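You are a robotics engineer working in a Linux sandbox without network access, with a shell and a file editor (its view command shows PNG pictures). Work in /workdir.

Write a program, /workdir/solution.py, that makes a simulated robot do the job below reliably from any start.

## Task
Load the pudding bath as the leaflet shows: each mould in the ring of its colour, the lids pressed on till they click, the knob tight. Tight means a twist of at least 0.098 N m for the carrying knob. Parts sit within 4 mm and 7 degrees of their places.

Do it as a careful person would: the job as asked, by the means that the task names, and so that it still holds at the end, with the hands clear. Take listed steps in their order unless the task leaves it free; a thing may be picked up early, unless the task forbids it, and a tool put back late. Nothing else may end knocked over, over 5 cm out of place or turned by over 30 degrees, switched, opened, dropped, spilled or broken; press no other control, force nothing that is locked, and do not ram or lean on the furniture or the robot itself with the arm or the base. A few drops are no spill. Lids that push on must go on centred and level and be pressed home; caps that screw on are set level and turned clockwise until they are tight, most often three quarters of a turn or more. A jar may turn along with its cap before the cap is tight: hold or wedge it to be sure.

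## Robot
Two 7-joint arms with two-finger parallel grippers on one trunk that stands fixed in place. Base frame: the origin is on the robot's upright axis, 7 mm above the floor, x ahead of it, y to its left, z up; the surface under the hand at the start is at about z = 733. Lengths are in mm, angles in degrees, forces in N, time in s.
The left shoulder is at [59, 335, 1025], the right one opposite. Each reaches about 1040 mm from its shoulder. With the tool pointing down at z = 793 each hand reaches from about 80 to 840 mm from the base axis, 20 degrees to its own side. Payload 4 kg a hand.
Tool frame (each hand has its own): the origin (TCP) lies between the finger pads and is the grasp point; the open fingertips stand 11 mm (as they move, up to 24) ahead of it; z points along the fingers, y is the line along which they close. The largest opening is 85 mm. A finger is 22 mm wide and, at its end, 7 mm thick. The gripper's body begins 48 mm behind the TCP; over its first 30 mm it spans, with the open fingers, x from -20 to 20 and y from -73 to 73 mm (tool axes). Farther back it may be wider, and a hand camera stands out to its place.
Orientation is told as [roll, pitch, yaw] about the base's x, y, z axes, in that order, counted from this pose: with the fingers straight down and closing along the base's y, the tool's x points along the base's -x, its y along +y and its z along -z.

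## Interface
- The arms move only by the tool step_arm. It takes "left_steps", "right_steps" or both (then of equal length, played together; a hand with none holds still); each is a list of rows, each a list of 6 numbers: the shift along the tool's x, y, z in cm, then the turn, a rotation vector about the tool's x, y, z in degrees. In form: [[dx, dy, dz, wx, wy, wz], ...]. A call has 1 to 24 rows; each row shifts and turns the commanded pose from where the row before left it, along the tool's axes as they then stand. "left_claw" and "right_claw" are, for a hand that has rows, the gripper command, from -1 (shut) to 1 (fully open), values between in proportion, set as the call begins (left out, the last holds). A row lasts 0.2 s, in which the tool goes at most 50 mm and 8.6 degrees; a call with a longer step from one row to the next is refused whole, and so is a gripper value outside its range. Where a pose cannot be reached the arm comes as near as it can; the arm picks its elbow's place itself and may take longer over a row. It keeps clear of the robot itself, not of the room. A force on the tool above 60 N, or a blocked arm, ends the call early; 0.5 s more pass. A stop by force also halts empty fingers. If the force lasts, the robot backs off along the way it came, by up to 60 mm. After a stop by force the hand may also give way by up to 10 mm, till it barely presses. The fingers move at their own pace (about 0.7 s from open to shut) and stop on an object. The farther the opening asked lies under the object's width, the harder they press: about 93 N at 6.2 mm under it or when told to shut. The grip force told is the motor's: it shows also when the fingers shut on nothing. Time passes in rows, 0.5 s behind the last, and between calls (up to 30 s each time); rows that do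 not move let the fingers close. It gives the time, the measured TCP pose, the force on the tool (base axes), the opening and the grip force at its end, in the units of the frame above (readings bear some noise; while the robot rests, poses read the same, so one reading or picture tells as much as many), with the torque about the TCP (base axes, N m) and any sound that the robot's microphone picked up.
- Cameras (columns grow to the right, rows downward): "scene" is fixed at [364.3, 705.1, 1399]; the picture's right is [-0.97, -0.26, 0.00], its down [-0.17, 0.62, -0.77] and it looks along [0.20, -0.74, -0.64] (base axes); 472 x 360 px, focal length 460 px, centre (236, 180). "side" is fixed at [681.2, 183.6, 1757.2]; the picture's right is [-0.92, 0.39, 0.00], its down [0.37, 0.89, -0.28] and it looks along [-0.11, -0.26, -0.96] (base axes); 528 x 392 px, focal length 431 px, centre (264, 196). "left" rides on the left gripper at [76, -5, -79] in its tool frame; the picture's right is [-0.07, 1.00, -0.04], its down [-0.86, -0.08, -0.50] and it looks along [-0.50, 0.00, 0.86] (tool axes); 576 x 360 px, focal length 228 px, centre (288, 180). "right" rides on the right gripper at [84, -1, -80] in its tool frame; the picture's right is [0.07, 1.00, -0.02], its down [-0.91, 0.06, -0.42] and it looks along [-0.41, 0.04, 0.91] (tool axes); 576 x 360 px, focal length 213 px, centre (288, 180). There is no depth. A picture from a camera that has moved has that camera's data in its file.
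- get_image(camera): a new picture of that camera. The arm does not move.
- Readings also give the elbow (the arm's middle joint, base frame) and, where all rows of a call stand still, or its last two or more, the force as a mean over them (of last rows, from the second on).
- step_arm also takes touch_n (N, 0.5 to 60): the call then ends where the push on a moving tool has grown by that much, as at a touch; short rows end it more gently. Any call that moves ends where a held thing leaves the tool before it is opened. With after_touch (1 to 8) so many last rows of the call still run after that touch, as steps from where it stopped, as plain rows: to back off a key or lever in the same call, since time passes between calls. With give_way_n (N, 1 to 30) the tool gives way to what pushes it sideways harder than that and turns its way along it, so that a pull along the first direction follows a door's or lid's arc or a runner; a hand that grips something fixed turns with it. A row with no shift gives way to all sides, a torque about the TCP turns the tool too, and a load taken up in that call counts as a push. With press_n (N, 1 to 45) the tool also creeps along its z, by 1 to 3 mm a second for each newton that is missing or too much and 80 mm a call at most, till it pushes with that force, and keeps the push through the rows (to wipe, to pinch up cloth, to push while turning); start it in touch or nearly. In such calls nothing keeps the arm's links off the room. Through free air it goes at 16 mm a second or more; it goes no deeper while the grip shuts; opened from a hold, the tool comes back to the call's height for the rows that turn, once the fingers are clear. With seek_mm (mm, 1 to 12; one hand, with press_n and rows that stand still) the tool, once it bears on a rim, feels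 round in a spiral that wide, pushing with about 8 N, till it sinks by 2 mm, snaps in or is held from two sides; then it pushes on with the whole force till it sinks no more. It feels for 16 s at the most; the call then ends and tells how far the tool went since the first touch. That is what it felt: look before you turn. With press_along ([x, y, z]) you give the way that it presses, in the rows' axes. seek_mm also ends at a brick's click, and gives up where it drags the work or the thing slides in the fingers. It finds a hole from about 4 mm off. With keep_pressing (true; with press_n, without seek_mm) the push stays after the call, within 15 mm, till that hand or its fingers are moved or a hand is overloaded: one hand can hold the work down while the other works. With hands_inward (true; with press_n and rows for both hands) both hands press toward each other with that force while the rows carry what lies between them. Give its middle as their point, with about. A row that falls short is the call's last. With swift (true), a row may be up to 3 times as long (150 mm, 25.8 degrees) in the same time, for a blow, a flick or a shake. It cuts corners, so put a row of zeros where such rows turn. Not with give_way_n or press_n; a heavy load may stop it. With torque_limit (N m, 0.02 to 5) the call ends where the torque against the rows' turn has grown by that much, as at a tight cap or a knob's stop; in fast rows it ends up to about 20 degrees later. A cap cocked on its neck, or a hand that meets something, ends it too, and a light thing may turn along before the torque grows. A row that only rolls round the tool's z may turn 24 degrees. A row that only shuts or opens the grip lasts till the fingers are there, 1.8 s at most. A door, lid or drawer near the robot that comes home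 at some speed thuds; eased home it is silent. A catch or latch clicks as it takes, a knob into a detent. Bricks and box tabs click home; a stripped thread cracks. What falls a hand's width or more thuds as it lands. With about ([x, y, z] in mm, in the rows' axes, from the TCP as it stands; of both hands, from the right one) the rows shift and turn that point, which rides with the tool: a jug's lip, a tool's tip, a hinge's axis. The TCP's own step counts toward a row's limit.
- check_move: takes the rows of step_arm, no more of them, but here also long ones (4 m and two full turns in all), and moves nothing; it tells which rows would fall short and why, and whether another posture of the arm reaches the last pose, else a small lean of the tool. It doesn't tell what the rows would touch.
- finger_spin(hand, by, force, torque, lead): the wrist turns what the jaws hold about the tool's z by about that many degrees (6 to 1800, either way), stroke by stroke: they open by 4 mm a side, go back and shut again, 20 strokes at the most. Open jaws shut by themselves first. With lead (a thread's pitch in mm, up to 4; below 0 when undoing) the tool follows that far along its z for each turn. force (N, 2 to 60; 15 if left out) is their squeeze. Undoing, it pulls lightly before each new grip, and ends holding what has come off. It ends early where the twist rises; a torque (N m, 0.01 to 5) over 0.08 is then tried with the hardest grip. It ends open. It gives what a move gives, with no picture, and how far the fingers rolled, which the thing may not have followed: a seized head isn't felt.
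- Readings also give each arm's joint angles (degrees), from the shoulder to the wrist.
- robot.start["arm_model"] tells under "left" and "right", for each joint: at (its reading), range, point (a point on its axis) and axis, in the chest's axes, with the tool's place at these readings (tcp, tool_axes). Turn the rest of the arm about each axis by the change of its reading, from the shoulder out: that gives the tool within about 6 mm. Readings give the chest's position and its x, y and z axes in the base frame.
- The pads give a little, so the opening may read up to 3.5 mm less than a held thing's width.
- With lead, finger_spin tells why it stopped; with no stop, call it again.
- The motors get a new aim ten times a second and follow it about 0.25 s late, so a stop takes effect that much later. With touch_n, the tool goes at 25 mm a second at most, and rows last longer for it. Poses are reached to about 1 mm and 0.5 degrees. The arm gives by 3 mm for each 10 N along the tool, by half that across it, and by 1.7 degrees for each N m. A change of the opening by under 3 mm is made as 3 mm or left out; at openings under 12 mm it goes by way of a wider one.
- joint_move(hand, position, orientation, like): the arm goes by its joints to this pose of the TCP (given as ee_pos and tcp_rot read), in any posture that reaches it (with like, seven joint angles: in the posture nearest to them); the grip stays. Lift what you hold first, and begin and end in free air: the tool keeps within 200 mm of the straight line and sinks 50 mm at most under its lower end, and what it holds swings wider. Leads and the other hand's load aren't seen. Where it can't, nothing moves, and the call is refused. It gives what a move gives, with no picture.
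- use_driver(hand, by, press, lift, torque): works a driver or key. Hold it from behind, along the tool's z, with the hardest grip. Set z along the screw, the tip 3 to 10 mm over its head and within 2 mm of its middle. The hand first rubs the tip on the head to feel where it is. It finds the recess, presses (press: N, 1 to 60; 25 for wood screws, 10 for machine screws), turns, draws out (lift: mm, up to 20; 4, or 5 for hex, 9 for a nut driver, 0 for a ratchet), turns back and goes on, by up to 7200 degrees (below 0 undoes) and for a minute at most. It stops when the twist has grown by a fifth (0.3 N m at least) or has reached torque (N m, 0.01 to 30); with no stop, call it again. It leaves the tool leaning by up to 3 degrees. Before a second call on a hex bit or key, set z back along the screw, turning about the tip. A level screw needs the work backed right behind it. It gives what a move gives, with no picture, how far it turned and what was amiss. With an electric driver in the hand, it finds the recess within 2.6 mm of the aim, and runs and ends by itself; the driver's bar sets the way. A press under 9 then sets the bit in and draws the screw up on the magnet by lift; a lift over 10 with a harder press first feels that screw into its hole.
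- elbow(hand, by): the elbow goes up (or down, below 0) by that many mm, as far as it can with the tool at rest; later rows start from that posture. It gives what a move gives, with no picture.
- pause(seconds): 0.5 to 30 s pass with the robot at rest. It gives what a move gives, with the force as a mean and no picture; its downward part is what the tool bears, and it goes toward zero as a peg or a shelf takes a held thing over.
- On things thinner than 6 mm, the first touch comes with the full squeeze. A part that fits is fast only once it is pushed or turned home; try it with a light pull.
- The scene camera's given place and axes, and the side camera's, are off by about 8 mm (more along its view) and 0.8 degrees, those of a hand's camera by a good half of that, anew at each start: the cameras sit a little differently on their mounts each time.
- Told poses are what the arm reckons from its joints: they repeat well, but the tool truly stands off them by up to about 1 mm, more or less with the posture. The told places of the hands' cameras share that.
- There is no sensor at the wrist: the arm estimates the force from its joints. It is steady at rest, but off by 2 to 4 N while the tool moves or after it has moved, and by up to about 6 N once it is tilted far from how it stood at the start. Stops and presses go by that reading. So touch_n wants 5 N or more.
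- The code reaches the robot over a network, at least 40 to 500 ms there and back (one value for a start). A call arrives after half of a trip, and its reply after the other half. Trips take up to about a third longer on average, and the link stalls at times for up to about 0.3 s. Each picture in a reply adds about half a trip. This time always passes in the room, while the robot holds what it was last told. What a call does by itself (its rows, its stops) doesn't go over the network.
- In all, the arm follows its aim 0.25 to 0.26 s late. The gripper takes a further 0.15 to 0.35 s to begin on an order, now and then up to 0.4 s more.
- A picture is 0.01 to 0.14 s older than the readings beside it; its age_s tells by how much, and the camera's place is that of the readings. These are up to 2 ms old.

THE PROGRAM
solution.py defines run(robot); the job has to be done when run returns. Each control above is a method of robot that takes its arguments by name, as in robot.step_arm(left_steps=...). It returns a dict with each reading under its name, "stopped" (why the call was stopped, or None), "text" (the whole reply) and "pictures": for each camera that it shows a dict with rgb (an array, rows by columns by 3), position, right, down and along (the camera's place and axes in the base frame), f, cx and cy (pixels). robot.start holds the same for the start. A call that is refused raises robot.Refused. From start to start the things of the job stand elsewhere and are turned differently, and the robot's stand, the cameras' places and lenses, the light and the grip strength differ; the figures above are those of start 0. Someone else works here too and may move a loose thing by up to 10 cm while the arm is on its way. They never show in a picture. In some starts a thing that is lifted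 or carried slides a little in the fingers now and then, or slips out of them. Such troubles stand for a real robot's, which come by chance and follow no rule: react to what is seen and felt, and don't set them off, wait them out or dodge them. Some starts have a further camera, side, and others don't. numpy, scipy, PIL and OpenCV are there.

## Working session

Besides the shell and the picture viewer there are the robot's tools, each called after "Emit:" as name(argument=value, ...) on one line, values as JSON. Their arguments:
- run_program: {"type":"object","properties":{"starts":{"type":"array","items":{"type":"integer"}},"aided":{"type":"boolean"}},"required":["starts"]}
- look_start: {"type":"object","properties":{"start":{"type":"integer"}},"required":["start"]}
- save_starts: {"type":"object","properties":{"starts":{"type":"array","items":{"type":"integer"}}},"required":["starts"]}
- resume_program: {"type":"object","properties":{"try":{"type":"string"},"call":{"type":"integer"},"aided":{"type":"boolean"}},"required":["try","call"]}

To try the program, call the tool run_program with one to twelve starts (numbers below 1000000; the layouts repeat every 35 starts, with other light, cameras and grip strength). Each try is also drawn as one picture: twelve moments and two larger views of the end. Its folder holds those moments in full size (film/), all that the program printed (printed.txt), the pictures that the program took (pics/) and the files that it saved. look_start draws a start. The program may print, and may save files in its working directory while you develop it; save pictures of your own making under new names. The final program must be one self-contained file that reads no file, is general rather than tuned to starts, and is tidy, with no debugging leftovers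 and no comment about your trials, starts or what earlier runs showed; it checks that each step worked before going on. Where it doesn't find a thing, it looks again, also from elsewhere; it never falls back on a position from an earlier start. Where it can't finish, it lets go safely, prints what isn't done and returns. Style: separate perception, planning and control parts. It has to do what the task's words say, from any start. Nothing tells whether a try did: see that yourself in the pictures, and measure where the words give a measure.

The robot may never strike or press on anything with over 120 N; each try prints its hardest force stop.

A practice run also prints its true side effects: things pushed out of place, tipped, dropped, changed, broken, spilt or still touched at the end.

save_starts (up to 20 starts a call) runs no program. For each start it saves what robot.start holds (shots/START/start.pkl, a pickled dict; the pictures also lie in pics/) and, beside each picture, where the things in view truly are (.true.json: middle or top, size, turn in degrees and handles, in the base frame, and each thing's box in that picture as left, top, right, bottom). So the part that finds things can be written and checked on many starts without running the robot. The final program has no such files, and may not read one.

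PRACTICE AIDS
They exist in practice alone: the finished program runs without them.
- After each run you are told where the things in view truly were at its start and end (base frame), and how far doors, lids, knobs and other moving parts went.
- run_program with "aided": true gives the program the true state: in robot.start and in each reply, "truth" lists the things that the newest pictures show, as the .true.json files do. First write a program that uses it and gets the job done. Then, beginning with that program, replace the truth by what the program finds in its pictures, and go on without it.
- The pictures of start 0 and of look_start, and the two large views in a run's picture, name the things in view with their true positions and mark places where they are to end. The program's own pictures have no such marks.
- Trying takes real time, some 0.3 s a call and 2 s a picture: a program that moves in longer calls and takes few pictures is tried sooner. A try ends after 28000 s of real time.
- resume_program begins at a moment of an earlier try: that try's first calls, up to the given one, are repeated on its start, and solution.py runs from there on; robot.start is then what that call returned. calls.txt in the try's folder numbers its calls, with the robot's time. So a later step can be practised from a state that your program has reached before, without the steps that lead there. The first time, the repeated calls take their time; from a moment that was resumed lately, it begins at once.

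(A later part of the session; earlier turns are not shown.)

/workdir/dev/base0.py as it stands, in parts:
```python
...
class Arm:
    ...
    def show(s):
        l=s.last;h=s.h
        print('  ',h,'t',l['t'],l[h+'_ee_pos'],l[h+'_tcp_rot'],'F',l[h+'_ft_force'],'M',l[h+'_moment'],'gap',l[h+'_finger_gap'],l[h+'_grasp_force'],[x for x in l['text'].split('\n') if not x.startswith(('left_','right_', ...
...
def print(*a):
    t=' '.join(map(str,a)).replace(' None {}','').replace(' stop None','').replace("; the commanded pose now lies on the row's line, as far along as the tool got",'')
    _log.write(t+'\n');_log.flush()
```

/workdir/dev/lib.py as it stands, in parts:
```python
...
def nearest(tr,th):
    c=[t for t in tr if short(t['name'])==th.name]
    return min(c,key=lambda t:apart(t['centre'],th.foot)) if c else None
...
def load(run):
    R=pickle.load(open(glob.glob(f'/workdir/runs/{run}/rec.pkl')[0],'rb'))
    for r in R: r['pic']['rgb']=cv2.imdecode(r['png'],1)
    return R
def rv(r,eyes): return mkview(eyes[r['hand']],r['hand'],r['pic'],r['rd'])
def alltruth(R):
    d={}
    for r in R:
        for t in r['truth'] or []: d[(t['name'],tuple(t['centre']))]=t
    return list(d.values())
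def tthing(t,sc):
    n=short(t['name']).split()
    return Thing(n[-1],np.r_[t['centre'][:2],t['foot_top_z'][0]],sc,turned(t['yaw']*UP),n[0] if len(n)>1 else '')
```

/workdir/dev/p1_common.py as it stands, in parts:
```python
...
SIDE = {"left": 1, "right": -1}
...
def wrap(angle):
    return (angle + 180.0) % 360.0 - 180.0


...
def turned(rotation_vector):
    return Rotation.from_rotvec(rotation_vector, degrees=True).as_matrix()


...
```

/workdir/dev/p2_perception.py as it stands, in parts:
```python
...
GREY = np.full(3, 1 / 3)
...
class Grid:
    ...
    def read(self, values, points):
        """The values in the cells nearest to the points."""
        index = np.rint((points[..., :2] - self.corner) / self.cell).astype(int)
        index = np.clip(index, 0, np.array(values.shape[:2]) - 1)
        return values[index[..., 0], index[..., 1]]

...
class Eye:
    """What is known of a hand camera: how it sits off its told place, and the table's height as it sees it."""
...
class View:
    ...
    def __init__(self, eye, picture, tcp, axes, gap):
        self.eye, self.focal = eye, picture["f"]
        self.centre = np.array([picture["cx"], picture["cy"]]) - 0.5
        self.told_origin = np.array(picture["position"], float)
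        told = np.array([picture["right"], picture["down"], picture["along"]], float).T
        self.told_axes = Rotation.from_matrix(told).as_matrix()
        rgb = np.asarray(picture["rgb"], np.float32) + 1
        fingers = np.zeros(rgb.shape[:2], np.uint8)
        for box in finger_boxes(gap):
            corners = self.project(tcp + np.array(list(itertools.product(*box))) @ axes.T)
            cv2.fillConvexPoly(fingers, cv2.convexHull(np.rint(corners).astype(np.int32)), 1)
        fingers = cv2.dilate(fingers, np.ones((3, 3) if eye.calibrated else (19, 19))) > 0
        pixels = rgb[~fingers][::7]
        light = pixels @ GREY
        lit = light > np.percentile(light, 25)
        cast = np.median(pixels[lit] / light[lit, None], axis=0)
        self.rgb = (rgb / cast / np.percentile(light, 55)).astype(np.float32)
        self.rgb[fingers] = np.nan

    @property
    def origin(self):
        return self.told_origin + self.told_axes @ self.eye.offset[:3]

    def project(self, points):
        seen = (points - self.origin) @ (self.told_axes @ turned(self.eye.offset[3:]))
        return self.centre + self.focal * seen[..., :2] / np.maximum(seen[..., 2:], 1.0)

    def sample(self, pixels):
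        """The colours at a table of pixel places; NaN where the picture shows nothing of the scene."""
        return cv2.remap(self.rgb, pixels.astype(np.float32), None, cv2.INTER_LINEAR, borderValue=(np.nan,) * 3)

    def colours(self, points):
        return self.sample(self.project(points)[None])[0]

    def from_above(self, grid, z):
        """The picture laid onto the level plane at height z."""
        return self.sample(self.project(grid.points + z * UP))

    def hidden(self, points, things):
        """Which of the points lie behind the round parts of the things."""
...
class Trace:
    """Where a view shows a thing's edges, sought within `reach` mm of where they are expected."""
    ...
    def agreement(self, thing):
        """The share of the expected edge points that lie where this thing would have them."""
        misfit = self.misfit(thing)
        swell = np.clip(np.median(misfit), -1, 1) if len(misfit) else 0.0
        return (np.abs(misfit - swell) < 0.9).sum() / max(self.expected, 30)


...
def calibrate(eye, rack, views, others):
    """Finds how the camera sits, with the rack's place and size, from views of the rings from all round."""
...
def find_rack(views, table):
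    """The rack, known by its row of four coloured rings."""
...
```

View /workdir/dev/a.png

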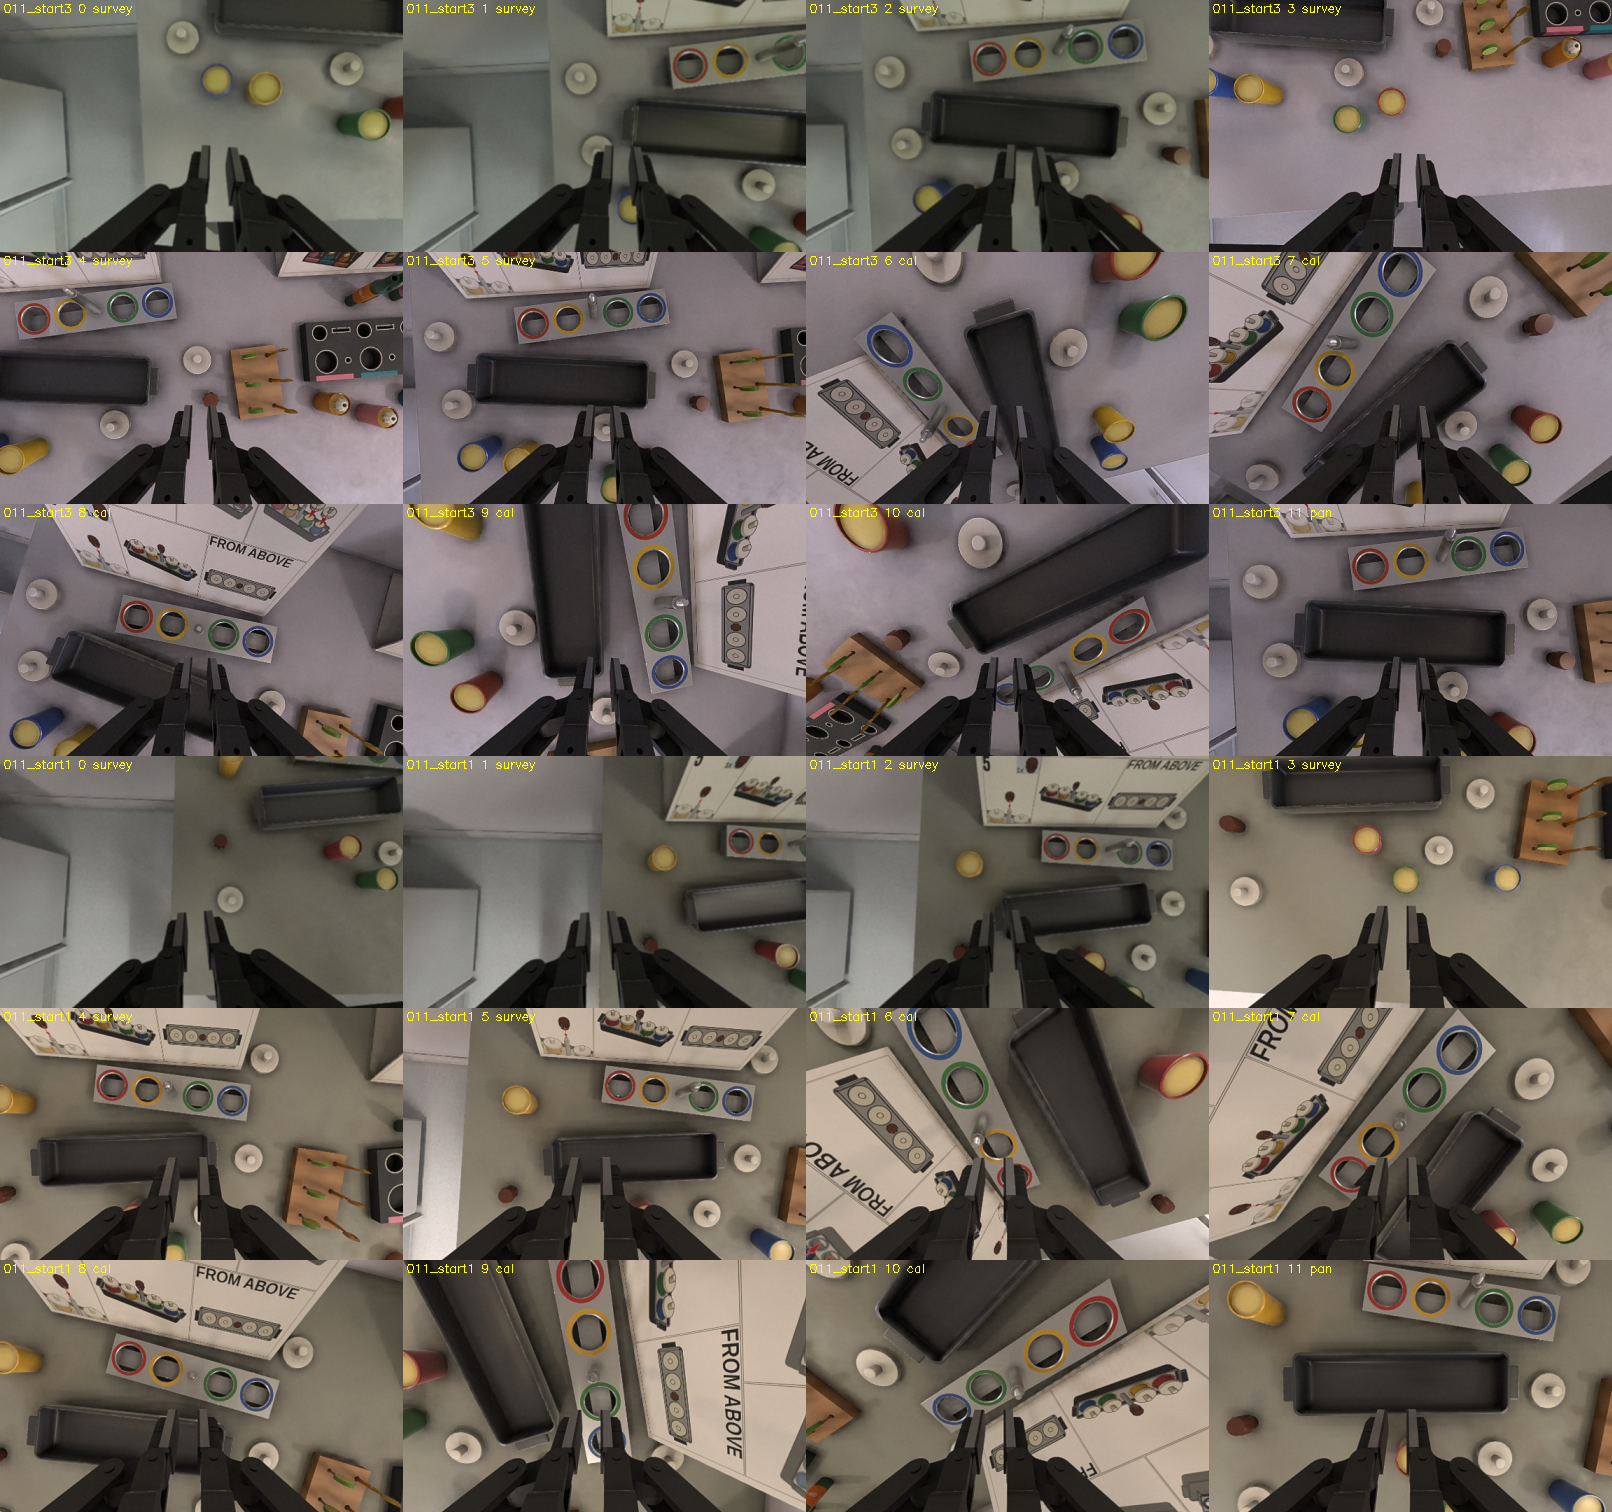

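Emit:
run_program(starts=[142,4,145,7,9,150,12,153,14,155,17,159], aided=true)

```text
start 142: the program ran to its end; ended at 59 s after 30 calls; force stops 0; side effects: none; picture: runs/012_start142/film.png
truly, at the start (base frame, mm): black iron pan middle [594.0, 108.0, 766.0], turned -85.0 degrees; mould rack middle [752.0, 146.0, 792.0], turned -84.0 degrees; red pudding mould middle [503.0, 58.0, 770.0], turned 2.0 degrees; yellow pudding mould middle [507.0, -29.0, 770.0], turned 164.0 degrees; green pudding mould middle [371.0, 290.0, 770.0], turned -5.0 degrees; blue pudding mould middle [430.0, 195.0, 770.0], turned 115.0 degrees; mould lid middle [733.0, 375.0, 759.0], turned 93.0 degrees; mould lid middle [550.0, 362.0, 759.0], turned -67.0 degrees; mould lid middle [526.0, -186.0, 759.0], turned 106.0 degrees; mould lid middle [703.0, -110.0, 759.0], turned 53.0 degrees; carrying knob middle [859.0, -116.0, 760.0], turned -39.0 degrees; lime pick middle [648.0, -235.0, 782.0], turned -82.0 degrees; tasting spoon middle [656.0, -287.0, 795.0], turned -82.0 degrees; lime pick middle [704.0, -227.0, 782.0], turned -82.0 degrees; orange pudding pot middle [569.0, -379.0, 772.0], turned -27.0 degrees; tasting spoon middle [713.0, -280.0, 795.0], turned -82.0 degrees
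truly, at the end (base frame, mm): black iron pan middle [594.0, 108.0, 766.0], turned -85.0 degrees; mould rack middle [752.0, 146.0, 792.0], turned -84.0 degrees; red pudding mould middle [503.0, 58.0, 770.0], turned 2.0 degrees; yellow pudding mould middle [507.0, -29.0, 770.0], turned 164.0 degrees; green pudding mould middle [371.0, 290.0, 770.0], turned -5.0 degrees; blue pudding mould middle [430.0, 195.0, 770.0], turned 115.0 degrees; mould lid middle [733.0, 375.0, 759.0], turned 93.0 degrees; mould lid middle [550.0, 362.0, 759.0], turned -67.0 degrees; mould lid middle [526.0, -186.0, 759.0], turned 106.0 degrees; mould lid middle [703.0, -110.0, 759.0], turned 53.0 degrees; carrying knob middle [859.0, -116.0, 760.0], turned -39.0 degrees; orange pudding pot middle [569.0, -379.0, 772.0], turned -27.0 degrees; tasting spoon middle [656.0, -287.0, 795.0], turned -82.0 degrees; lime pick middle [648.0, -235.0, 782.0], turned -82.0 degrees; leaflet middle [923.0, 161.0, 885.0], turned -84.0 degrees; lime pick middle [704.0, -227.0, 782.0], turned -82.0 degrees

start 4: the program ran to its end; ended at 58 s after 28 calls; force stops 0; side effects: none; picture: runs/012_start4/film.png
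truly, at the start (base frame, mm): black iron pan middle [670.0, -91.0, 768.0], turned -91.0 degrees; mould rack middle [774.0, -56.0, 797.0], turned -90.0 degrees; red pudding mould middle [525.0, -119.0, 773.0], turned 145.0 degrees; yellow pudding mould middle [517.0, -251.0, 773.0], turned 85.0 degrees; green pudding mould middle [526.0, -30.0, 773.0], turned -1.0 degrees; blue pudding mould middle [405.0, -63.0, 773.0], turned 159.0 degrees; mould lid middle [437.0, 107.0, 761.0], turned -33.0 degrees; mould lid middle [784.0, 164.0, 761.0], turned -180.0 degrees; mould lid middle [784.0, -282.0, 761.0], turned -17.0 degrees; mould lid middle [821.0, -378.0, 761.0], turned 46.0 degrees; carrying knob middle [693.0, -350.0, 761.0], turned -6.0 degrees; lime pick middle [609.0, -438.0, 780.0], turned -86.0 degrees; tasting spoon middle [613.0, -488.0, 793.0], turned -86.0 degrees; lime pick middle [663.0, -435.0, 780.0], turned -86.0 degrees; tasting spoon middle [667.0, -485.0, 793.0], turned -86.0 degrees; lime pick middle [717.0, -432.0, 780.0], turned -86.0 degrees
truly, at the end (base frame, mm): black iron pan middle [670.0, -91.0, 768.0], turned -91.0 degrees; mould rack middle [774.0, -56.0, 797.0], turned -90.0 degrees; red pudding mould middle [525.0, -119.0, 773.0], turned 145.0 degrees; yellow pudding mould middle [517.0, -251.0, 773.0], turned 85.0 degrees; green pudding mould middle [526.0, -30.0, 773.0], turned -1.0 degrees; blue pudding mould middle [405.0, -63.0, 773.0], turned 159.0 degrees; mould lid middle [437.0, 107.0, 761.0], turned -33.0 degrees; mould lid middle [784.0, 164.0, 761.0], turned -180.0 degrees; mould lid middle [784.0, -282.0, 761.0], turned -17.0 degrees; mould lid middle [821.0, -378.0, 761.0], turned 46.0 degrees; carrying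 knob middle [693.0, -350.0, 761.0], turned -6.0 degrees; leaflet middle [952.0, -60.0, 876.0], turned -87.0 degrees; lime pick middle [663.0, -435.0, 780.0], turned -86.0 degrees; lime pick middle [609.0, -438.0, 780.0], turned -86.0 degrees; lime pick middle [717.0, -432.0, 780.0], turned -86.0 degrees; spoon caddy middle [665.0, -457.0, 757.0], turned -86.0 degrees

start 145: the program ran to its end; ended at 57 s after 29 calls; force stops 0; side effects: none; picture: runs/012_start145/film.png
truly, at the start (base frame, mm): black iron pan middle [683.0, 43.0, 757.0], turned -97.0 degrees; mould rack middle [789.0, 8.0, 784.0], turned -99.0 degrees; red pudding mould middle [448.0, 19.0, 762.0], turned -11.0 degrees; yellow pudding mould middle [584.0, 50.0, 762.0], turned 91.0 degrees; green pudding mould middle [672.0, -184.0, 762.0], turned 72.0 degrees; blue pudding mould middle [564.0, -159.0, 762.0], turned 28.0 degrees; mould lid middle [431.0, 199.0, 750.0], turned 1.0 degrees; mould lid middle [562.0, 207.0, 750.0], turned 75.0 degrees; mould lid middle [471.0, -73.0, 750.0], turned 139.0 degrees; mould lid middle [588.0, -234.0, 750.0], turned -109.0 degrees; carrying knob middle [590.0, -39.0, 751.0], turned -8.0 degrees; lime pick middle [587.0, -339.0, 772.0], turned -96.0 degrees; tasting spoon middle [583.0, -390.0, 785.0], turned -96.0 degrees; lime pick middle [642.0, -344.0, 772.0], turned -96.0 degrees; tasting spoon middle [638.0, -396.0, 785.0], turned -96.0 degrees; spoon caddy middle [641.0, -367.0, 748.0], turned -96.0 degrees
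truly, at the end (base frame, mm): black iron pan middle [683.0, 43.0, 757.0], turned -97.0 degrees; mould rack middle [789.0, 8.0, 784.0], turned -99.0 degrees; red pudding mould middle [448.0, 19.0, 762.0], turned -11.0 degrees; yellow pudding mould middle [584.0, 50.0, 762.0], turned 91.0 degrees; green pudding mould middle [672.0, -184.0, 762.0], turned 72.0 degrees; blue pudding mould middle [564.0, -159.0, 762.0], turned 28.0 degrees; mould lid middle [431.0, 199.0, 750.0], turned 1.0 degrees; mould lid middle [562.0, 207.0, 750.0], turned 75.0 degrees; mould lid middle [471.0, -73.0, 750.0], turned 139.0 degrees; mould lid middle [588.0, -234.0, 750.0], turned -109.0 degrees; carrying knob middle [590.0, -39.0, 751.0], turned -8.0 degrees; orange pudding pot middle [478.0, -504.0, 765.0], turned -115.0 degrees; tasting spoon middle [583.0, -390.0, 785.0], turned -96.0 degrees; lime pick middle [587.0, -339.0, 772.0], turned -96.0 degrees; leaflet middle [952.0, 54.0, 867.0], turned -93.0 degrees; tasting spoon middle [638.0, -396.0, 785.0], turned -96.0 degrees

start 7: the program ran to its end; ended at 62 s after 29 calls; force stops 0; side effects: none; picture: runs/012_start7/film.png
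truly, at the start (base frame, mm): black iron pan middle [677.0, 49.0, 767.0], turned -99.0 degrees; mould rack middle [813.0, 30.0, 796.0], turned -90.0 degrees; red pudding mould middle [831.0, -242.0, 772.0], turned -89.0 degrees; yellow pudding mould middle [464.0, -35.0, 772.0], turned 122.0 degrees; green pudding mould middle [509.0, 167.0, 772.0], turned -149.0 degrees; blue pudding mould middle [527.0, 65.0, 772.0], turned -90.0 degrees; mould lid middle [763.0, -190.0, 759.0], turned 116.0 degrees; mould lid middle [777.0, 270.0, 759.0], turned -150.0 degrees; mould lid middle [532.0, -241.0, 759.0], turned -5.0 degrees; mould lid middle [510.0, -115.0, 759.0], turned -128.0 degrees; carrying knob middle [545.0, 272.0, 760.0], turned 148.0 degrees; tasting spoon middle [619.0, -317.0, 794.0], turned -120.0 degrees; lime pick middle [647.0, -268.0, 781.0], turned -120.0 degrees; tasting spoon middle [668.0, -345.0, 794.0], turned -120.0 degrees; lime pick middle [694.0, -299.0, 781.0], turned -120.0 degrees; spoon caddy middle [683.0, -320.0, 756.0], turned -120.0 degrees
truly, at the end (base frame, mm): black iron pan middle [677.0, 49.0, 767.0], turned -99.0 degrees; mould rack middle [813.0, 30.0, 796.0], turned -90.0 degrees; red pudding mould middle [831.0, -242.0, 772.0], turned -89.0 degrees; yellow pudding mould middle [464.0, -35.0, 772.0], turned 122.0 degrees; green pudding mould middle [509.0, 167.0, 772.0], turned -149.0 degrees; blue pudding mould middle [527.0, 65.0, 772.0], turned -90.0 degrees; mould lid middle [763.0, -190.0, 759.0], turned 116.0 degrees; mould lid middle [777.0, 270.0, 759.0], turned -150.0 degrees; mould lid middle [532.0, -241.0, 759.0], turned -5.0 degrees; mould lid middle [510.0, -115.0, 759.0], turned -128.0 degrees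; carrying knob middle [545.0, 272.0, 760.0], turned 148.0 degrees; orange pudding pot middle [549.0, -496.0, 773.0], turned -51.0 degrees; tasting spoon middle [619.0, -317.0, 794.0], turned -120.0 degrees; leaflet middle [972.0, 20.0, 887.0], turned -91.0 degrees; tasting spoon middle [668.0, -345.0, 794.0], turned -120.0 degrees; lime pick middle [647.0, -268.0, 781.0], turned -120.0 degrees

start 9: the program ran to its end; ended at 54 s after 29 calls; force stops 0; side effects: none; picture: runs/012_start9/film.png
truly, at the start (base frame, mm): black iron pan middle [622.0, -50.0, 751.0], turned -83.0 degrees; mould rack middle [732.0, 10.0, 781.0], turned 92.0 degrees; red pudding mould middle [445.0, -17.0, 756.0], turned 155.0 degrees; yellow pudding mould middle [347.0, -297.0, 756.0], turned 169.0 degrees; green pudding mould middle [447.0, 204.0, 756.0], turned -5.0 degrees; blue pudding mould middle [346.0, -6.0, 756.0], turned 84.0 degrees; mould lid middle [446.0, 98.0, 744.0], turned -144.0 degrees; mould lid middle [587.0, 226.0, 744.0], turned -56.0 degrees; mould lid middle [499.0, -195.0, 744.0], turned 178.0 degrees; mould lid middle [561.0, -315.0, 744.0], turned 176.0 degrees; carrying knob middle [855.0, -357.0, 744.0], turned 85.0 degrees; lime pick middle [558.0, -401.0, 763.0], turned -87.0 degrees; lime pick middle [613.0, -399.0, 763.0], turned -87.0 degrees; tasting spoon middle [561.0, -456.0, 776.0], turned -87.0 degrees; lime pick middle [665.0, -398.0, 763.0], turned -87.0 degrees; tasting spoon middle [615.0, -453.0, 776.0], turned -87.0 degrees
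truly, at the end (base frame, mm): black iron pan middle [622.0, -50.0, 751.0], turned -83.0 degrees; mould rack middle [732.0, 10.0, 781.0], turned 92.0 degrees; red pudding mould middle [445.0, -17.0, 756.0], turned 155.0 degrees; yellow pudding mould middle [347.0, -297.0, 756.0], turned 169.0 degrees; green pudding mould middle [447.0, 204.0, 756.0], turned -5.0 degrees; blue pudding mould middle [346.0, -6.0, 756.0], turned 84.0 degrees; mould lid middle [446.0, 98.0, 744.0], turned -144.0 degrees; mould lid middle [587.0, 226.0, 744.0], turned -56.0 degrees; mould lid middle [499.0, -195.0, 744.0], turned 178.0 degrees; mould lid middle [561.0, -315.0, 744.0], turned 176.0 degrees; carrying knob middle [855.0, -357.0, 744.0], turned 85.0 degrees; lime pick middle [558.0, -401.0, 763.0], turned -87.0 degrees; tasting spoon middle [561.0, -456.0, 776.0], turned -87.0 degrees; lime pick middle [613.0, -399.0, 763.0], turned -87.0 degrees; tasting spoon middle [615.0, -453.0, 776.0], turned -87.0 degrees; leaflet middle [900.0, -22.0, 854.0], turned -87.0 degrees

start 150: the program ran to its end; ended at 50 s after 28 calls; force stops 0; side effects: none; picture: runs/012_start150/film.png
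truly, at the start (base frame, mm): black iron pan middle [647.0, -66.0, 754.0], turned -84.0 degrees; mould rack middle [785.0, -73.0, 783.0], turned -95.0 degrees; red pudding mould middle [553.0, -49.0, 759.0], turned -30.0 degrees; yellow pudding mould middle [434.0, -79.0, 759.0], turned 130.0 degrees; green pudding mould middle [591.0, 181.0, 759.0], turned 9.0 degrees; blue pudding mould middle [756.0, -347.0, 759.0], turned 174.0 degrees; mould lid middle [461.0, 70.0, 747.0], turned 74.0 degrees; mould lid middle [745.0, 142.0, 747.0], turned -17.0 degrees; mould lid middle [543.0, -174.0, 747.0], turned 37.0 degrees; mould lid middle [654.0, -331.0, 747.0], turned -128.0 degrees; carrying knob middle [548.0, -238.0, 748.0], turned -36.0 degrees; lime pick middle [552.0, -421.0, 769.0], turned -95.0 degrees; lime pick middle [609.0, -426.0, 769.0], turned -95.0 degrees; tasting spoon middle [548.0, -474.0, 782.0], turned -95.0 degrees; lime pick middle [665.0, -431.0, 769.0], turned -95.0 degrees; tasting spoon middle [605.0, -479.0, 782.0], turned -95.0 degrees
truly, at the end (base frame, mm): black iron pan middle [647.0, -66.0, 754.0], turned -84.0 degrees; mould rack middle [785.0, -73.0, 783.0], turned -95.0 degrees; red pudding mould middle [553.0, -49.0, 759.0], turned -30.0 degrees; yellow pudding mould middle [434.0, -79.0, 759.0], turned 130.0 degrees; green pudding mould middle [591.0, 181.0, 759.0], turned 9.0 degrees; blue pudding mould middle [756.0, -347.0, 759.0], turned 174.0 degrees; mould lid middle [461.0, 70.0, 747.0], turned 74.0 degrees; mould lid middle [745.0, 142.0, 747.0], turned -17.0 degrees; mould lid middle [543.0, -174.0, 747.0], turned 37.0 degrees; mould lid middle [654.0, -331.0, 747.0], turned -128.0 degrees; carrying knob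 middle [548.0, -238.0, 748.0], turned -36.0 degrees; leaflet middle [943.0, -87.0, 872.0], turned -95.0 degrees; lime pick middle [609.0, -426.0, 769.0], turned -95.0 degrees; lime pick middle [552.0, -421.0, 769.0], turned -95.0 degrees; lime pick middle [665.0, -431.0, 769.0], turned -95.0 degrees; spoon caddy middle [607.0, -450.0, 744.0], turned -95.0 degrees

start 12: the program ran to its end; ended at 57 s after 28 calls; force stops 0; side effects: none; picture: runs/012_start12/film.png
truly, at the start (base frame, mm): black iron pan middle [686.0, -21.0, 757.0], turned -95.0 degrees; mould rack middle [807.0, -80.0, 784.0], turned -96.0 degrees; red pudding mould middle [481.0, 19.0, 762.0], turned -143.0 degrees; yellow pudding mould middle [754.0, -317.0, 762.0], turned -163.0 degrees; green pudding mould middle [545.0, 86.0, 762.0], turned -112.0 degrees; blue pudding mould middle [786.0, 142.0, 762.0], turned 55.0 degrees; mould lid middle [558.0, 209.0, 750.0], turned 142.0 degrees; mould lid middle [531.0, -164.0, 750.0], turned 23.0 degrees; mould lid middle [423.0, -155.0, 750.0], turned -63.0 degrees; mould lid middle [613.0, -336.0, 750.0], turned 172.0 degrees; carrying knob middle [763.0, 204.0, 751.0], turned -88.0 degrees; lime pick middle [598.0, -436.0, 772.0], turned -78.0 degrees; lime pick middle [539.0, -449.0, 772.0], turned -78.0 degrees; lime pick middle [652.0, -424.0, 772.0], turned -78.0 degrees; spoon caddy middle [601.0, -460.0, 747.0], turned -78.0 degrees; tasting spoon middle [607.0, -488.0, 785.0], turned -78.0 degrees
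truly, at the end (base frame, mm): black iron pan middle [686.0, -21.0, 757.0], turned -95.0 degrees; mould rack middle [807.0, -80.0, 784.0], turned -96.0 degrees; red pudding mould middle [481.0, 19.0, 762.0], turned -143.0 degrees; yellow pudding mould middle [754.0, -317.0, 762.0], turned -163.0 degrees; green pudding mould middle [545.0, 86.0, 762.0], turned -112.0 degrees; blue pudding mould middle [786.0, 142.0, 762.0], turned 55.0 degrees; mould lid middle [558.0, 209.0, 750.0], turned 142.0 degrees; mould lid middle [531.0, -164.0, 750.0], turned 23.0 degrees; mould lid middle [423.0, -155.0, 750.0], turned -63.0 degrees; mould lid middle [613.0, -336.0, 750.0], turned 172.0 degrees; carrying knob middle [763.0, 204.0, 751.0], turned -88.0 degrees; leaflet middle [962.0, -95.0, 862.0], turned -95.0 degrees; lime pick middle [652.0, -424.0, 772.0], turned -78.0 degrees; lime pick middle [598.0, -436.0, 772.0], turned -78.0 degrees

start 153: the program ran to its end; ended at 52 s after 28 calls; force stops 0; side effects: none; picture: runs/012_start153/film.png
truly, at the start (base frame, mm): black iron pan middle [575.0, 53.0, 755.0], turned -93.0 degrees; mould rack middle [697.0, -20.0, 784.0], turned 84.0 degrees; red pudding mould middle [453.0, 197.0, 760.0], turned -32.0 degrees; yellow pudding mould middle [395.0, 317.0, 760.0], turned -174.0 degrees; green pudding mould middle [456.0, 110.0, 760.0], turned 141.0 degrees; blue pudding mould middle [682.0, -238.0, 760.0], turned 116.0 degrees; mould lid middle [600.0, 279.0, 747.0], turned 105.0 degrees; mould lid middle [589.0, -197.0, 747.0], turned -83.0 degrees; mould lid middle [515.0, -258.0, 747.0], turned 87.0 degrees; mould lid middle [394.0, -139.0, 747.0], turned -108.0 degrees; carrying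 knob middle [705.0, 187.0, 748.0], turned -39.0 degrees; lime pick middle [535.0, -346.0, 768.0], turned -88.0 degrees; lime pick middle [587.0, -347.0, 768.0], turned -88.0 degrees; lime pick middle [643.0, -345.0, 768.0], turned -88.0 degrees; tasting spoon middle [535.0, -400.0, 781.0], turned -88.0 degrees; tasting spoon middle [590.0, -398.0, 781.0], turned -88.0 degrees
truly, at the end (base frame, mm): black iron pan middle [575.0, 53.0, 755.0], turned -93.0 degrees; mould rack middle [697.0, -20.0, 784.0], turned 84.0 degrees; red pudding mould middle [453.0, 197.0, 760.0], turned -32.0 degrees; yellow pudding mould middle [395.0, 317.0, 760.0], turned -174.0 degrees; green pudding mould middle [456.0, 110.0, 760.0], turned 141.0 degrees; blue pudding mould middle [682.0, -238.0, 760.0], turned 116.0 degrees; mould lid middle [600.0, 279.0, 747.0], turned 105.0 degrees; mould lid middle [589.0, -197.0, 747.0], turned -83.0 degrees; mould lid middle [515.0, -258.0, 747.0], turned 87.0 degrees; mould lid middle [394.0, -139.0, 747.0], turned -108.0 degrees; carrying knob middle [705.0, 187.0, 748.0], turned -39.0 degrees; leaflet middle [874.0, 35.0, 873.0], turned -89.0 degrees; lime pick middle [535.0, -346.0, 768.0], turned -88.0 degrees; lime pick middle [587.0, -347.0, 768.0], turned -88.0 degrees; lime pick middle [643.0, -345.0, 768.0], turned -88.0 degrees

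start 14: the program ran to its end; ended at 67 s after 29 calls; force stops 0; side effects: none; picture: runs/012_start14/film.png
truly, at the start (base frame, mm): black iron pan middle [727.0, 64.0, 766.0], turned -85.0 degrees; mould rack middle [835.0, 43.0, 795.0], turned -87.0 degrees; red pudding mould middle [605.0, -51.0, 771.0], turned -79.0 degrees; yellow pudding mould middle [841.0, 251.0, 771.0], turned 138.0 degrees; green pudding mould middle [631.0, 17.0, 771.0], turned -97.0 degrees; blue pudding mould middle [588.0, 100.0, 771.0], turned 120.0 degrees; mould lid middle [559.0, 219.0, 759.0], turned 148.0 degrees; mould lid middle [736.0, 350.0, 759.0], turned -36.0 degrees; mould lid middle [514.0, -78.0, 759.0], turned -11.0 degrees; mould lid middle [612.0, -191.0, 759.0], turned -45.0 degrees; carrying knob middle [756.0, -202.0, 760.0], turned -147.0 degrees; lime pick middle [620.0, -285.0, 779.0], turned -96.0 degrees; tasting spoon middle [617.0, -335.0, 791.0], turned -96.0 degrees; lime pick middle [677.0, -291.0, 779.0], turned -96.0 degrees; tasting spoon middle [670.0, -341.0, 791.0], turned -96.0 degrees; spoon caddy middle [673.0, -313.0, 755.0], turned -96.0 degrees
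truly, at the end (base frame, mm): black iron pan middle [727.0, 64.0, 766.0], turned -85.0 degrees; mould rack middle [835.0, 43.0, 795.0], turned -87.0 degrees; red pudding mould middle [605.0, -51.0, 771.0], turned -79.0 degrees; yellow pudding mould middle [841.0, 251.0, 771.0], turned 138.0 degrees; green pudding mould middle [631.0, 17.0, 771.0], turned -97.0 degrees; blue pudding mould middle [588.0, 100.0, 771.0], turned 120.0 degrees; mould lid middle [559.0, 219.0, 759.0], turned 148.0 degrees; mould lid middle [736.0, 350.0, 759.0], turned -36.0 degrees; mould lid middle [514.0, -78.0, 759.0], turned -11.0 degrees; mould lid middle [612.0, -191.0, 759.0], turned -45.0 degrees; carrying knob middle [756.0, -202.0, 760.0], turned -147.0 degrees; orange pudding pot middle [555.0, -465.0, 772.0], turned -107.0 degrees; pink pudding pot middle [538.0, -548.0, 772.0], turned -45.0 degrees; tasting spoon middle [617.0, -335.0, 791.0], turned -96.0 degrees; lime pick middle [620.0, -285.0, 779.0], turned -96.0 degrees; leaflet middle [1012.0, 31.0, 879.0], turned -92.0 degrees

start 155: the program ran to its end; ended at 53 s after 28 calls; force stops 0; side effects: none; picture: runs/012_start155/film.png
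truly, at the start (base frame, mm): black iron pan middle [714.0, -75.0, 760.0], turned -97.0 degrees; mould rack middle [833.0, -100.0, 789.0], turned -95.0 degrees; red pudding mould middle [586.0, 206.0, 765.0], turned -148.0 degrees; yellow pudding mould middle [707.0, -337.0, 765.0], turned -2.0 degrees; green pudding mould middle [486.0, -165.0, 765.0], turned -20.0 degrees; blue pudding mould middle [576.0, -158.0, 765.0], turned -6.0 degrees; mould lid middle [507.0, 3.0, 752.0], turned -114.0 degrees; mould lid middle [541.0, -226.0, 752.0], turned 104.0 degrees; mould lid middle [805.0, -373.0, 752.0], turned -96.0 degrees; mould lid middle [583.0, -361.0, 752.0], turned -53.0 degrees; carrying knob middle [735.0, 180.0, 753.0], turned -92.0 degrees; lime pick middle [546.0, -451.0, 772.0], turned -77.0 degrees; lime pick middle [600.0, -438.0, 772.0], turned -76.0 degrees; lime pick middle [652.0, -426.0, 772.0], turned -77.0 degrees; tasting spoon middle [559.0, -504.0, 785.0], turned -77.0 degrees; tasting spoon middle [612.0, -491.0, 785.0], turned -77.0 degrees
truly, at the end (base frame, mm): black iron pan middle [714.0, -75.0, 760.0], turned -97.0 degrees; mould rack middle [833.0, -100.0, 789.0], turned -95.0 degrees; red pudding mould middle [586.0, 206.0, 765.0], turned -148.0 degrees; yellow pudding mould middle [707.0, -337.0, 765.0], turned -2.0 degrees; green pudding mould middle [486.0, -165.0, 765.0], turned -20.0 degrees; blue pudding mould middle [576.0, -158.0, 765.0], turned -6.0 degrees; mould lid middle [507.0, 3.0, 752.0], turned -114.0 degrees; mould lid middle [541.0, -226.0, 752.0], turned 104.0 degrees; mould lid middle [805.0, -373.0, 752.0], turned -96.0 degrees; mould lid middle [583.0, -361.0, 752.0], turned -53.0 degrees; carrying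 knob middle [735.0, 180.0, 753.0], turned -92.0 degrees; leaflet middle [974.0, -134.0, 865.0], turned -95.0 degrees; lime pick middle [652.0, -426.0, 772.0], turned -77.0 degrees; lime pick middle [600.0, -438.0, 772.0], turned -76.0 degrees; lime pick middle [546.0, -451.0, 772.0], turned -77.0 degrees; tasting spoon middle [665.0, -478.0, 785.0], turned -77.0 degrees

start 17: the program ran to its end; ended at 52 s after 29 calls; force stops 0; side effects: none; picture: runs/012_start17/film.png
truly, at the start (base frame, mm): black iron pan middle [625.0, 45.0, 759.0], turned 101.0 degrees; mould rack middle [770.0, 35.0, 785.0], turned 93.0 degrees; red pudding mould middle [513.0, -99.0, 763.0], turned 70.0 degrees; yellow pudding mould middle [534.0, 32.0, 763.0], turned 111.0 degrees; green pudding mould middle [443.0, -146.0, 763.0], turned 33.0 degrees; blue pudding mould middle [796.0, -180.0, 763.0], turned -28.0 degrees; mould lid middle [378.0, 91.0, 752.0], turned -28.0 degrees; mould lid middle [491.0, 209.0, 752.0], turned -127.0 degrees; mould lid middle [689.0, -269.0, 752.0], turned 42.0 degrees; mould lid middle [820.0, -290.0, 752.0], turned -138.0 degrees; carrying knob middle [434.0, -303.0, 753.0], turned 34.0 degrees; lime pick middle [660.0, -431.0, 773.0], turned -80.0 degrees; lime pick middle [714.0, -421.0, 773.0], turned -80.0 degrees; tasting spoon middle [671.0, -480.0, 786.0], turned -80.0 degrees; tasting spoon middle [724.0, -470.0, 786.0], turned -80.0 degrees; lime pick middle [767.0, -412.0, 773.0], turned -80.0 degrees
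truly, at the end (base frame, mm): black iron pan middle [625.0, 45.0, 759.0], turned 101.0 degrees; mould rack middle [770.0, 35.0, 785.0], turned 93.0 degrees; red pudding mould middle [513.0, -99.0, 763.0], turned 70.0 degrees; yellow pudding mould middle [534.0, 32.0, 763.0], turned 111.0 degrees; green pudding mould middle [443.0, -146.0, 763.0], turned 33.0 degrees; blue pudding mould middle [796.0, -180.0, 763.0], turned -28.0 degrees; mould lid middle [378.0, 91.0, 752.0], turned -28.0 degrees; mould lid middle [491.0, 209.0, 752.0], turned -127.0 degrees; mould lid middle [689.0, -269.0, 752.0], turned 42.0 degrees; mould lid middle [820.0, -290.0, 752.0], turned -138.0 degrees; carrying knob middle [434.0, -303.0, 753.0], turned 34.0 degrees; lime pick middle [660.0, -431.0, 773.0], turned -80.0 degrees; orange pudding pot middle [605.0, -552.0, 766.0], turned -47.0 degrees; tasting spoon middle [671.0, -480.0, 786.0], turned -80.0 degrees; leaflet middle [954.0, -26.0, 864.0], turned -85.0 degrees; lime pick middle [714.0, -421.0, 773.0], turned -80.0 degrees

start 159: the program ran to its end; ended at 52 s after 28 calls; force stops 0; side effects: none; picture: runs/012_start159/film.png
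truly, at the start (base frame, mm): black iron pan middle [635.0, 24.0, 755.0], turned -92.0 degrees; mould rack middle [746.0, -74.0, 785.0], turned 86.0 degrees; red pudding mould middle [416.0, -174.0, 760.0], turned -78.0 degrees; yellow pudding mould middle [542.0, 5.0, 760.0], turned 134.0 degrees; green pudding mould middle [425.0, 213.0, 760.0], turned 83.0 degrees; blue pudding mould middle [470.0, 36.0, 760.0], turned -12.0 degrees; mould lid middle [687.0, 272.0, 748.0], turned -120.0 degrees; mould lid middle [769.0, 318.0, 748.0], turned 94.0 degrees; mould lid middle [814.0, -317.0, 748.0], turned -14.0 degrees; mould lid middle [569.0, -203.0, 748.0], turned 130.0 degrees; carrying knob middle [485.0, -77.0, 748.0], turned 162.0 degrees; lime pick middle [560.0, -328.0, 769.0], turned -82.0 degrees; lime pick middle [617.0, -320.0, 769.0], turned -82.0 degrees; lime pick middle [674.0, -312.0, 769.0], turned -82.0 degrees; tasting spoon middle [566.0, -381.0, 783.0], turned -82.0 degrees; tasting spoon middle [623.0, -374.0, 783.0], turned -82.0 degrees
truly, at the end (base frame, mm): black iron pan middle [635.0, 24.0, 755.0], turned -92.0 degrees; mould rack middle [746.0, -74.0, 785.0], turned 86.0 degrees; red pudding mould middle [416.0, -174.0, 760.0], turned -78.0 degrees; yellow pudding mould middle [542.0, 5.0, 760.0], turned 134.0 degrees; green pudding mould middle [425.0, 213.0, 760.0], turned 83.0 degrees; blue pudding mould middle [470.0, 36.0, 760.0], turned -12.0 degrees; mould lid middle [687.0, 272.0, 748.0], turned -120.0 degrees; mould lid middle [769.0, 318.0, 748.0], turned 94.0 degrees; mould lid middle [814.0, -317.0, 748.0], turned -14.0 degrees; mould lid middle [569.0, -203.0, 748.0], turned 130.0 degrees; carrying knob middle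 [485.0, -77.0, 748.0], turned 162.0 degrees; leaflet middle [921.0, 16.0, 864.0], turned -92.0 degrees; lime pick middle [617.0, -320.0, 769.0], turned -82.0 degrees; lime pick middle [674.0, -312.0, 769.0], turned -82.0 degrees; lime pick middle [560.0, -328.0, 769.0], turned -82.0 degrees; spoon caddy middle [619.0, -344.0, 744.0], turned -82.0 degrees
```

```bash
cd /workdir/dev && python - <<'E'
s=open('p2_perception.py').read()
old=s[s.index("        pixels = rgb[~fingers][::7]"):s.index("    @property\n    def origin")]
new='''        self.rgb = (rgb / self._table_colour(rgb, fingers)).astype(np.float32)
        self.rgb[fingers] = np.nan

    def _table_colour(self, rgb, fingers):
        """The prevailing colour in that part of the picture which lies toward the middle of the bench."""
        rows, cols = (index[::7] for index in np.nonzero(~fingers))
        away = np.linalg.norm(self.on_level(np.stack([cols, rows], axis=1), self.eye.table)[:, :2] - BENCH_MIDDLE, axis=1)
        colours = rgb[rows, cols][away <= np.percentile(away, 60)]
        light = colours @ GREY
        lit = light >= np.percentile(light, 30)
        return np.median(colours[lit] / light[lit, None], axis=0) * np.percentile(light, 58)

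'''
s=s.replace(old,new)
s=s.replace('''    def project(self, points):
        seen = (points - self.origin) @ (self.told_axes @ turned(self.eye.offset[3:]))
        return self.centre + self.focal * seen[..., :2] / np.maximum(seen[..., 2:], 1.0)
''','''    @property
    def axes(self):
        return self.told_axes @ turned(self.eye.offset[3:])

    def project(self, points):
        seen = (points - self.origin) @ self.axes
        return self.centre + self.focal * seen[..., :2] / np.maximum(seen[..., 2:], 1.0)

    def on_level(self, pixels, z):
        """The points at height z that the pixels show."""
        rays = np.insert((pixels - self.centre) / self.focal, 2, 1.0, axis=-1) @ self.axes.T
        return self.origin + rays * (z - self.origin[2]) / np.minimum(rays[..., 2:], -1e-3)
''')
open('p2_perception.py','w').write(s)
s=open('p1_common.py').read()
s=s.replace('''sought
''','''sought
BENCH_MIDDLE = (560.0, -80.0)
''',1)
s=s.replace('''    return Rotation.from_rotvec(rotation_vector, degrees=True).as_matrix()''','''    return cv2.Rodrigues(np.radians(np.asarray(rotation_vector, float)))[0]''')
open('p1_common.py','w').write(s)
E
cat > t2.py <<'E'
from lib import *
out={}
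for run in sorted(glob.glob('/workdir/runs/01[12]_*')):
    run=os.path.basename(run);R=load(run);tr=alltruth(R);eyes={h:Eye() for h in SIDE}
    sc=[t for t in tr if 'iron pan' in t['name']][0]['size'][0]/354
    vs=[rv(r,eyes) for r in R];t0=time.time()
    rack=find_rack(vs[:6],740);t1=time.time()
    if rack is None: print(run,'NO RACK');continue
    t=nearest(tr,rack);T=tthing(t,sc)
    s=f"{run} coarse {np.round(rack.foot-T.foot)} {wrap(rack.yaw-T.yaw):.1f} {rack.scale/sc:.3f}"
    h=R[6]['hand']
    try: rack=calibrate(eyes[h],rack,vs[6:11],[rack])
    except Trouble as e: print(s,e);continue
    print(s,'fine',np.round(rack.foot-T.foot,1),f"{wrap(rack.yaw-T.yaw):.1f} {rack.scale/sc:.3f}",eyes[h].offset.round(1),[int(100*Trace(v,rack,2,[rack]).agreement(rack)) for v in vs[6:11]],f'{t1-t0:.1f} {time.time()-t1:.1f}')
    out[run]=(h,eyes[h].offset,rack.foot,rack.yaw,rack.scale)
pickle.dump(out,open('cal.pkl','wb'))
E
python t2.py
```

```text
011_start1 coarse [-1.  3.  6.] -0.6 0.986 fine [-0.1  0.4 -1.2] 0.0 1.004 [ 3.4  0.7  3.6  0.2  0.1 -0.6] [100, 100, 100, 100, 99] 1.9 0.2
011_start3 coarse [  1.  -2. -10.] -0.4 0.999 fine [-0.   0.3 -2.3] -0.0 1.009 [-1.3 -4.1 -4.9 -0.2  0.5  0.1] [100, 100, 100, 100, 100] 1.8 0.2
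012_start12 coarse [ 2. -5.  2.] -0.1 1.002 fine [ 0.3 -0.4 -1.6] -0.2 1.004 [-0.7 -0.3  2.8 -0.  -0.3  0.1] [100, 100, 100, 100, 100] 1.2 0.2
012_start14 coarse [-6.  0. -6.] 0.7 0.991 fine [ 0.4  0.1 -0.7] 0.5 1.007 [ 0.7 -5.8 -3.3  0.1 -0.4  0.1] [100, 100, 100, 100, 100] 1.6 0.2
012_start142 coarse [ 3.  4. -7.] 0.0 0.995 fine [0.3 0.8 3.2] -0.2 0.986 [ 1.4 -1.5 -5.7 -0.6  0.3  0.3] [100, 100, 100, 100, 100] 1.6 0.2
012_start145 coarse [-1. -2.  2.] -0.8 1.018 fine [-0.5 -0.3  0.1] -0.3 1.003 [-0.2 -4.   7.7 -0.3 -0.  -0.5] [100, 100, 99, 100, 100] 1.9 0.2
012_start150 coarse [2. 1. 6.] -0.5 0.980 fine [ 1.2 -0.1  0. ] -0.1 1.004 [ 3.1 -0.2  4.4  0.2  0.1  0.2] [100, 100, 100, 100, 100] 1.7 0.2
012_start153 coarse [-13.   6.   6.] 0.4 0.961 fine [ 0.3 -0.2 -0.6] 0.6 1.017 [ -0.1  -0.7 -10.6  -0.   -0.2  -0.4] [100, 100, 100, 100, 100] 2.1 0.2
012_start155 coarse [-5.  5.  1.] -0.7 1.016 fine [ 0.2  0.5 -1.4] -0.4 1.007 [ 0.8  3.3  0.3  0.5 -0.3 -0.2] [100, 100, 100, 100, 100] 1.6 0.2
012_start159 coarse [-1.  7.  6.] 0.4 1.017 fine [-0.7  0.9 -0.6] 0.0 1.001 [-0.6 -3.   0.3 -0.3  0.2 -0.1] [99, 100, 99, 100, 100] 2.5 0.2
012_start17 coarse [ 0. -0.  0.] 0.2 0.985 fine [-0.7  0.1 -1.3] 0.1 1.008 [-3.  -1.3 -5.2 -0.3 -0.   0. ] [100, 100, 100, 100, 100] 1.9 0.2
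012_start4 coarse [  6. -10.  -7.] -0.2 1.024 fine [-0.6 -0.5  0.1] -0.0 0.995 [ 0.3 -1.1  2.5  0.  -0.2  0.3] [100, 100, 100, 100, 100] 1.7 0.2
012_start7 coarse [ 5.  7. -6.] 1.0 1.012 fine [-0.6 -0.2 -1.1] 0.4 1.008 [ 6.2  2.7  0.9 -0.2 -0.1  0.5] [100, 100, 100, 100, 100] 1.8 0.2
012_start9 coarse [ 2.  4. 10.] 0.5 0.962 fine [-0.2 -0.2 -1.3] 0.4 1.007 [ 0.7  5.4 -1.1  0.5 -0.5  0. ] [100, 100, 100, 100, 99] 1.9 0.2
```

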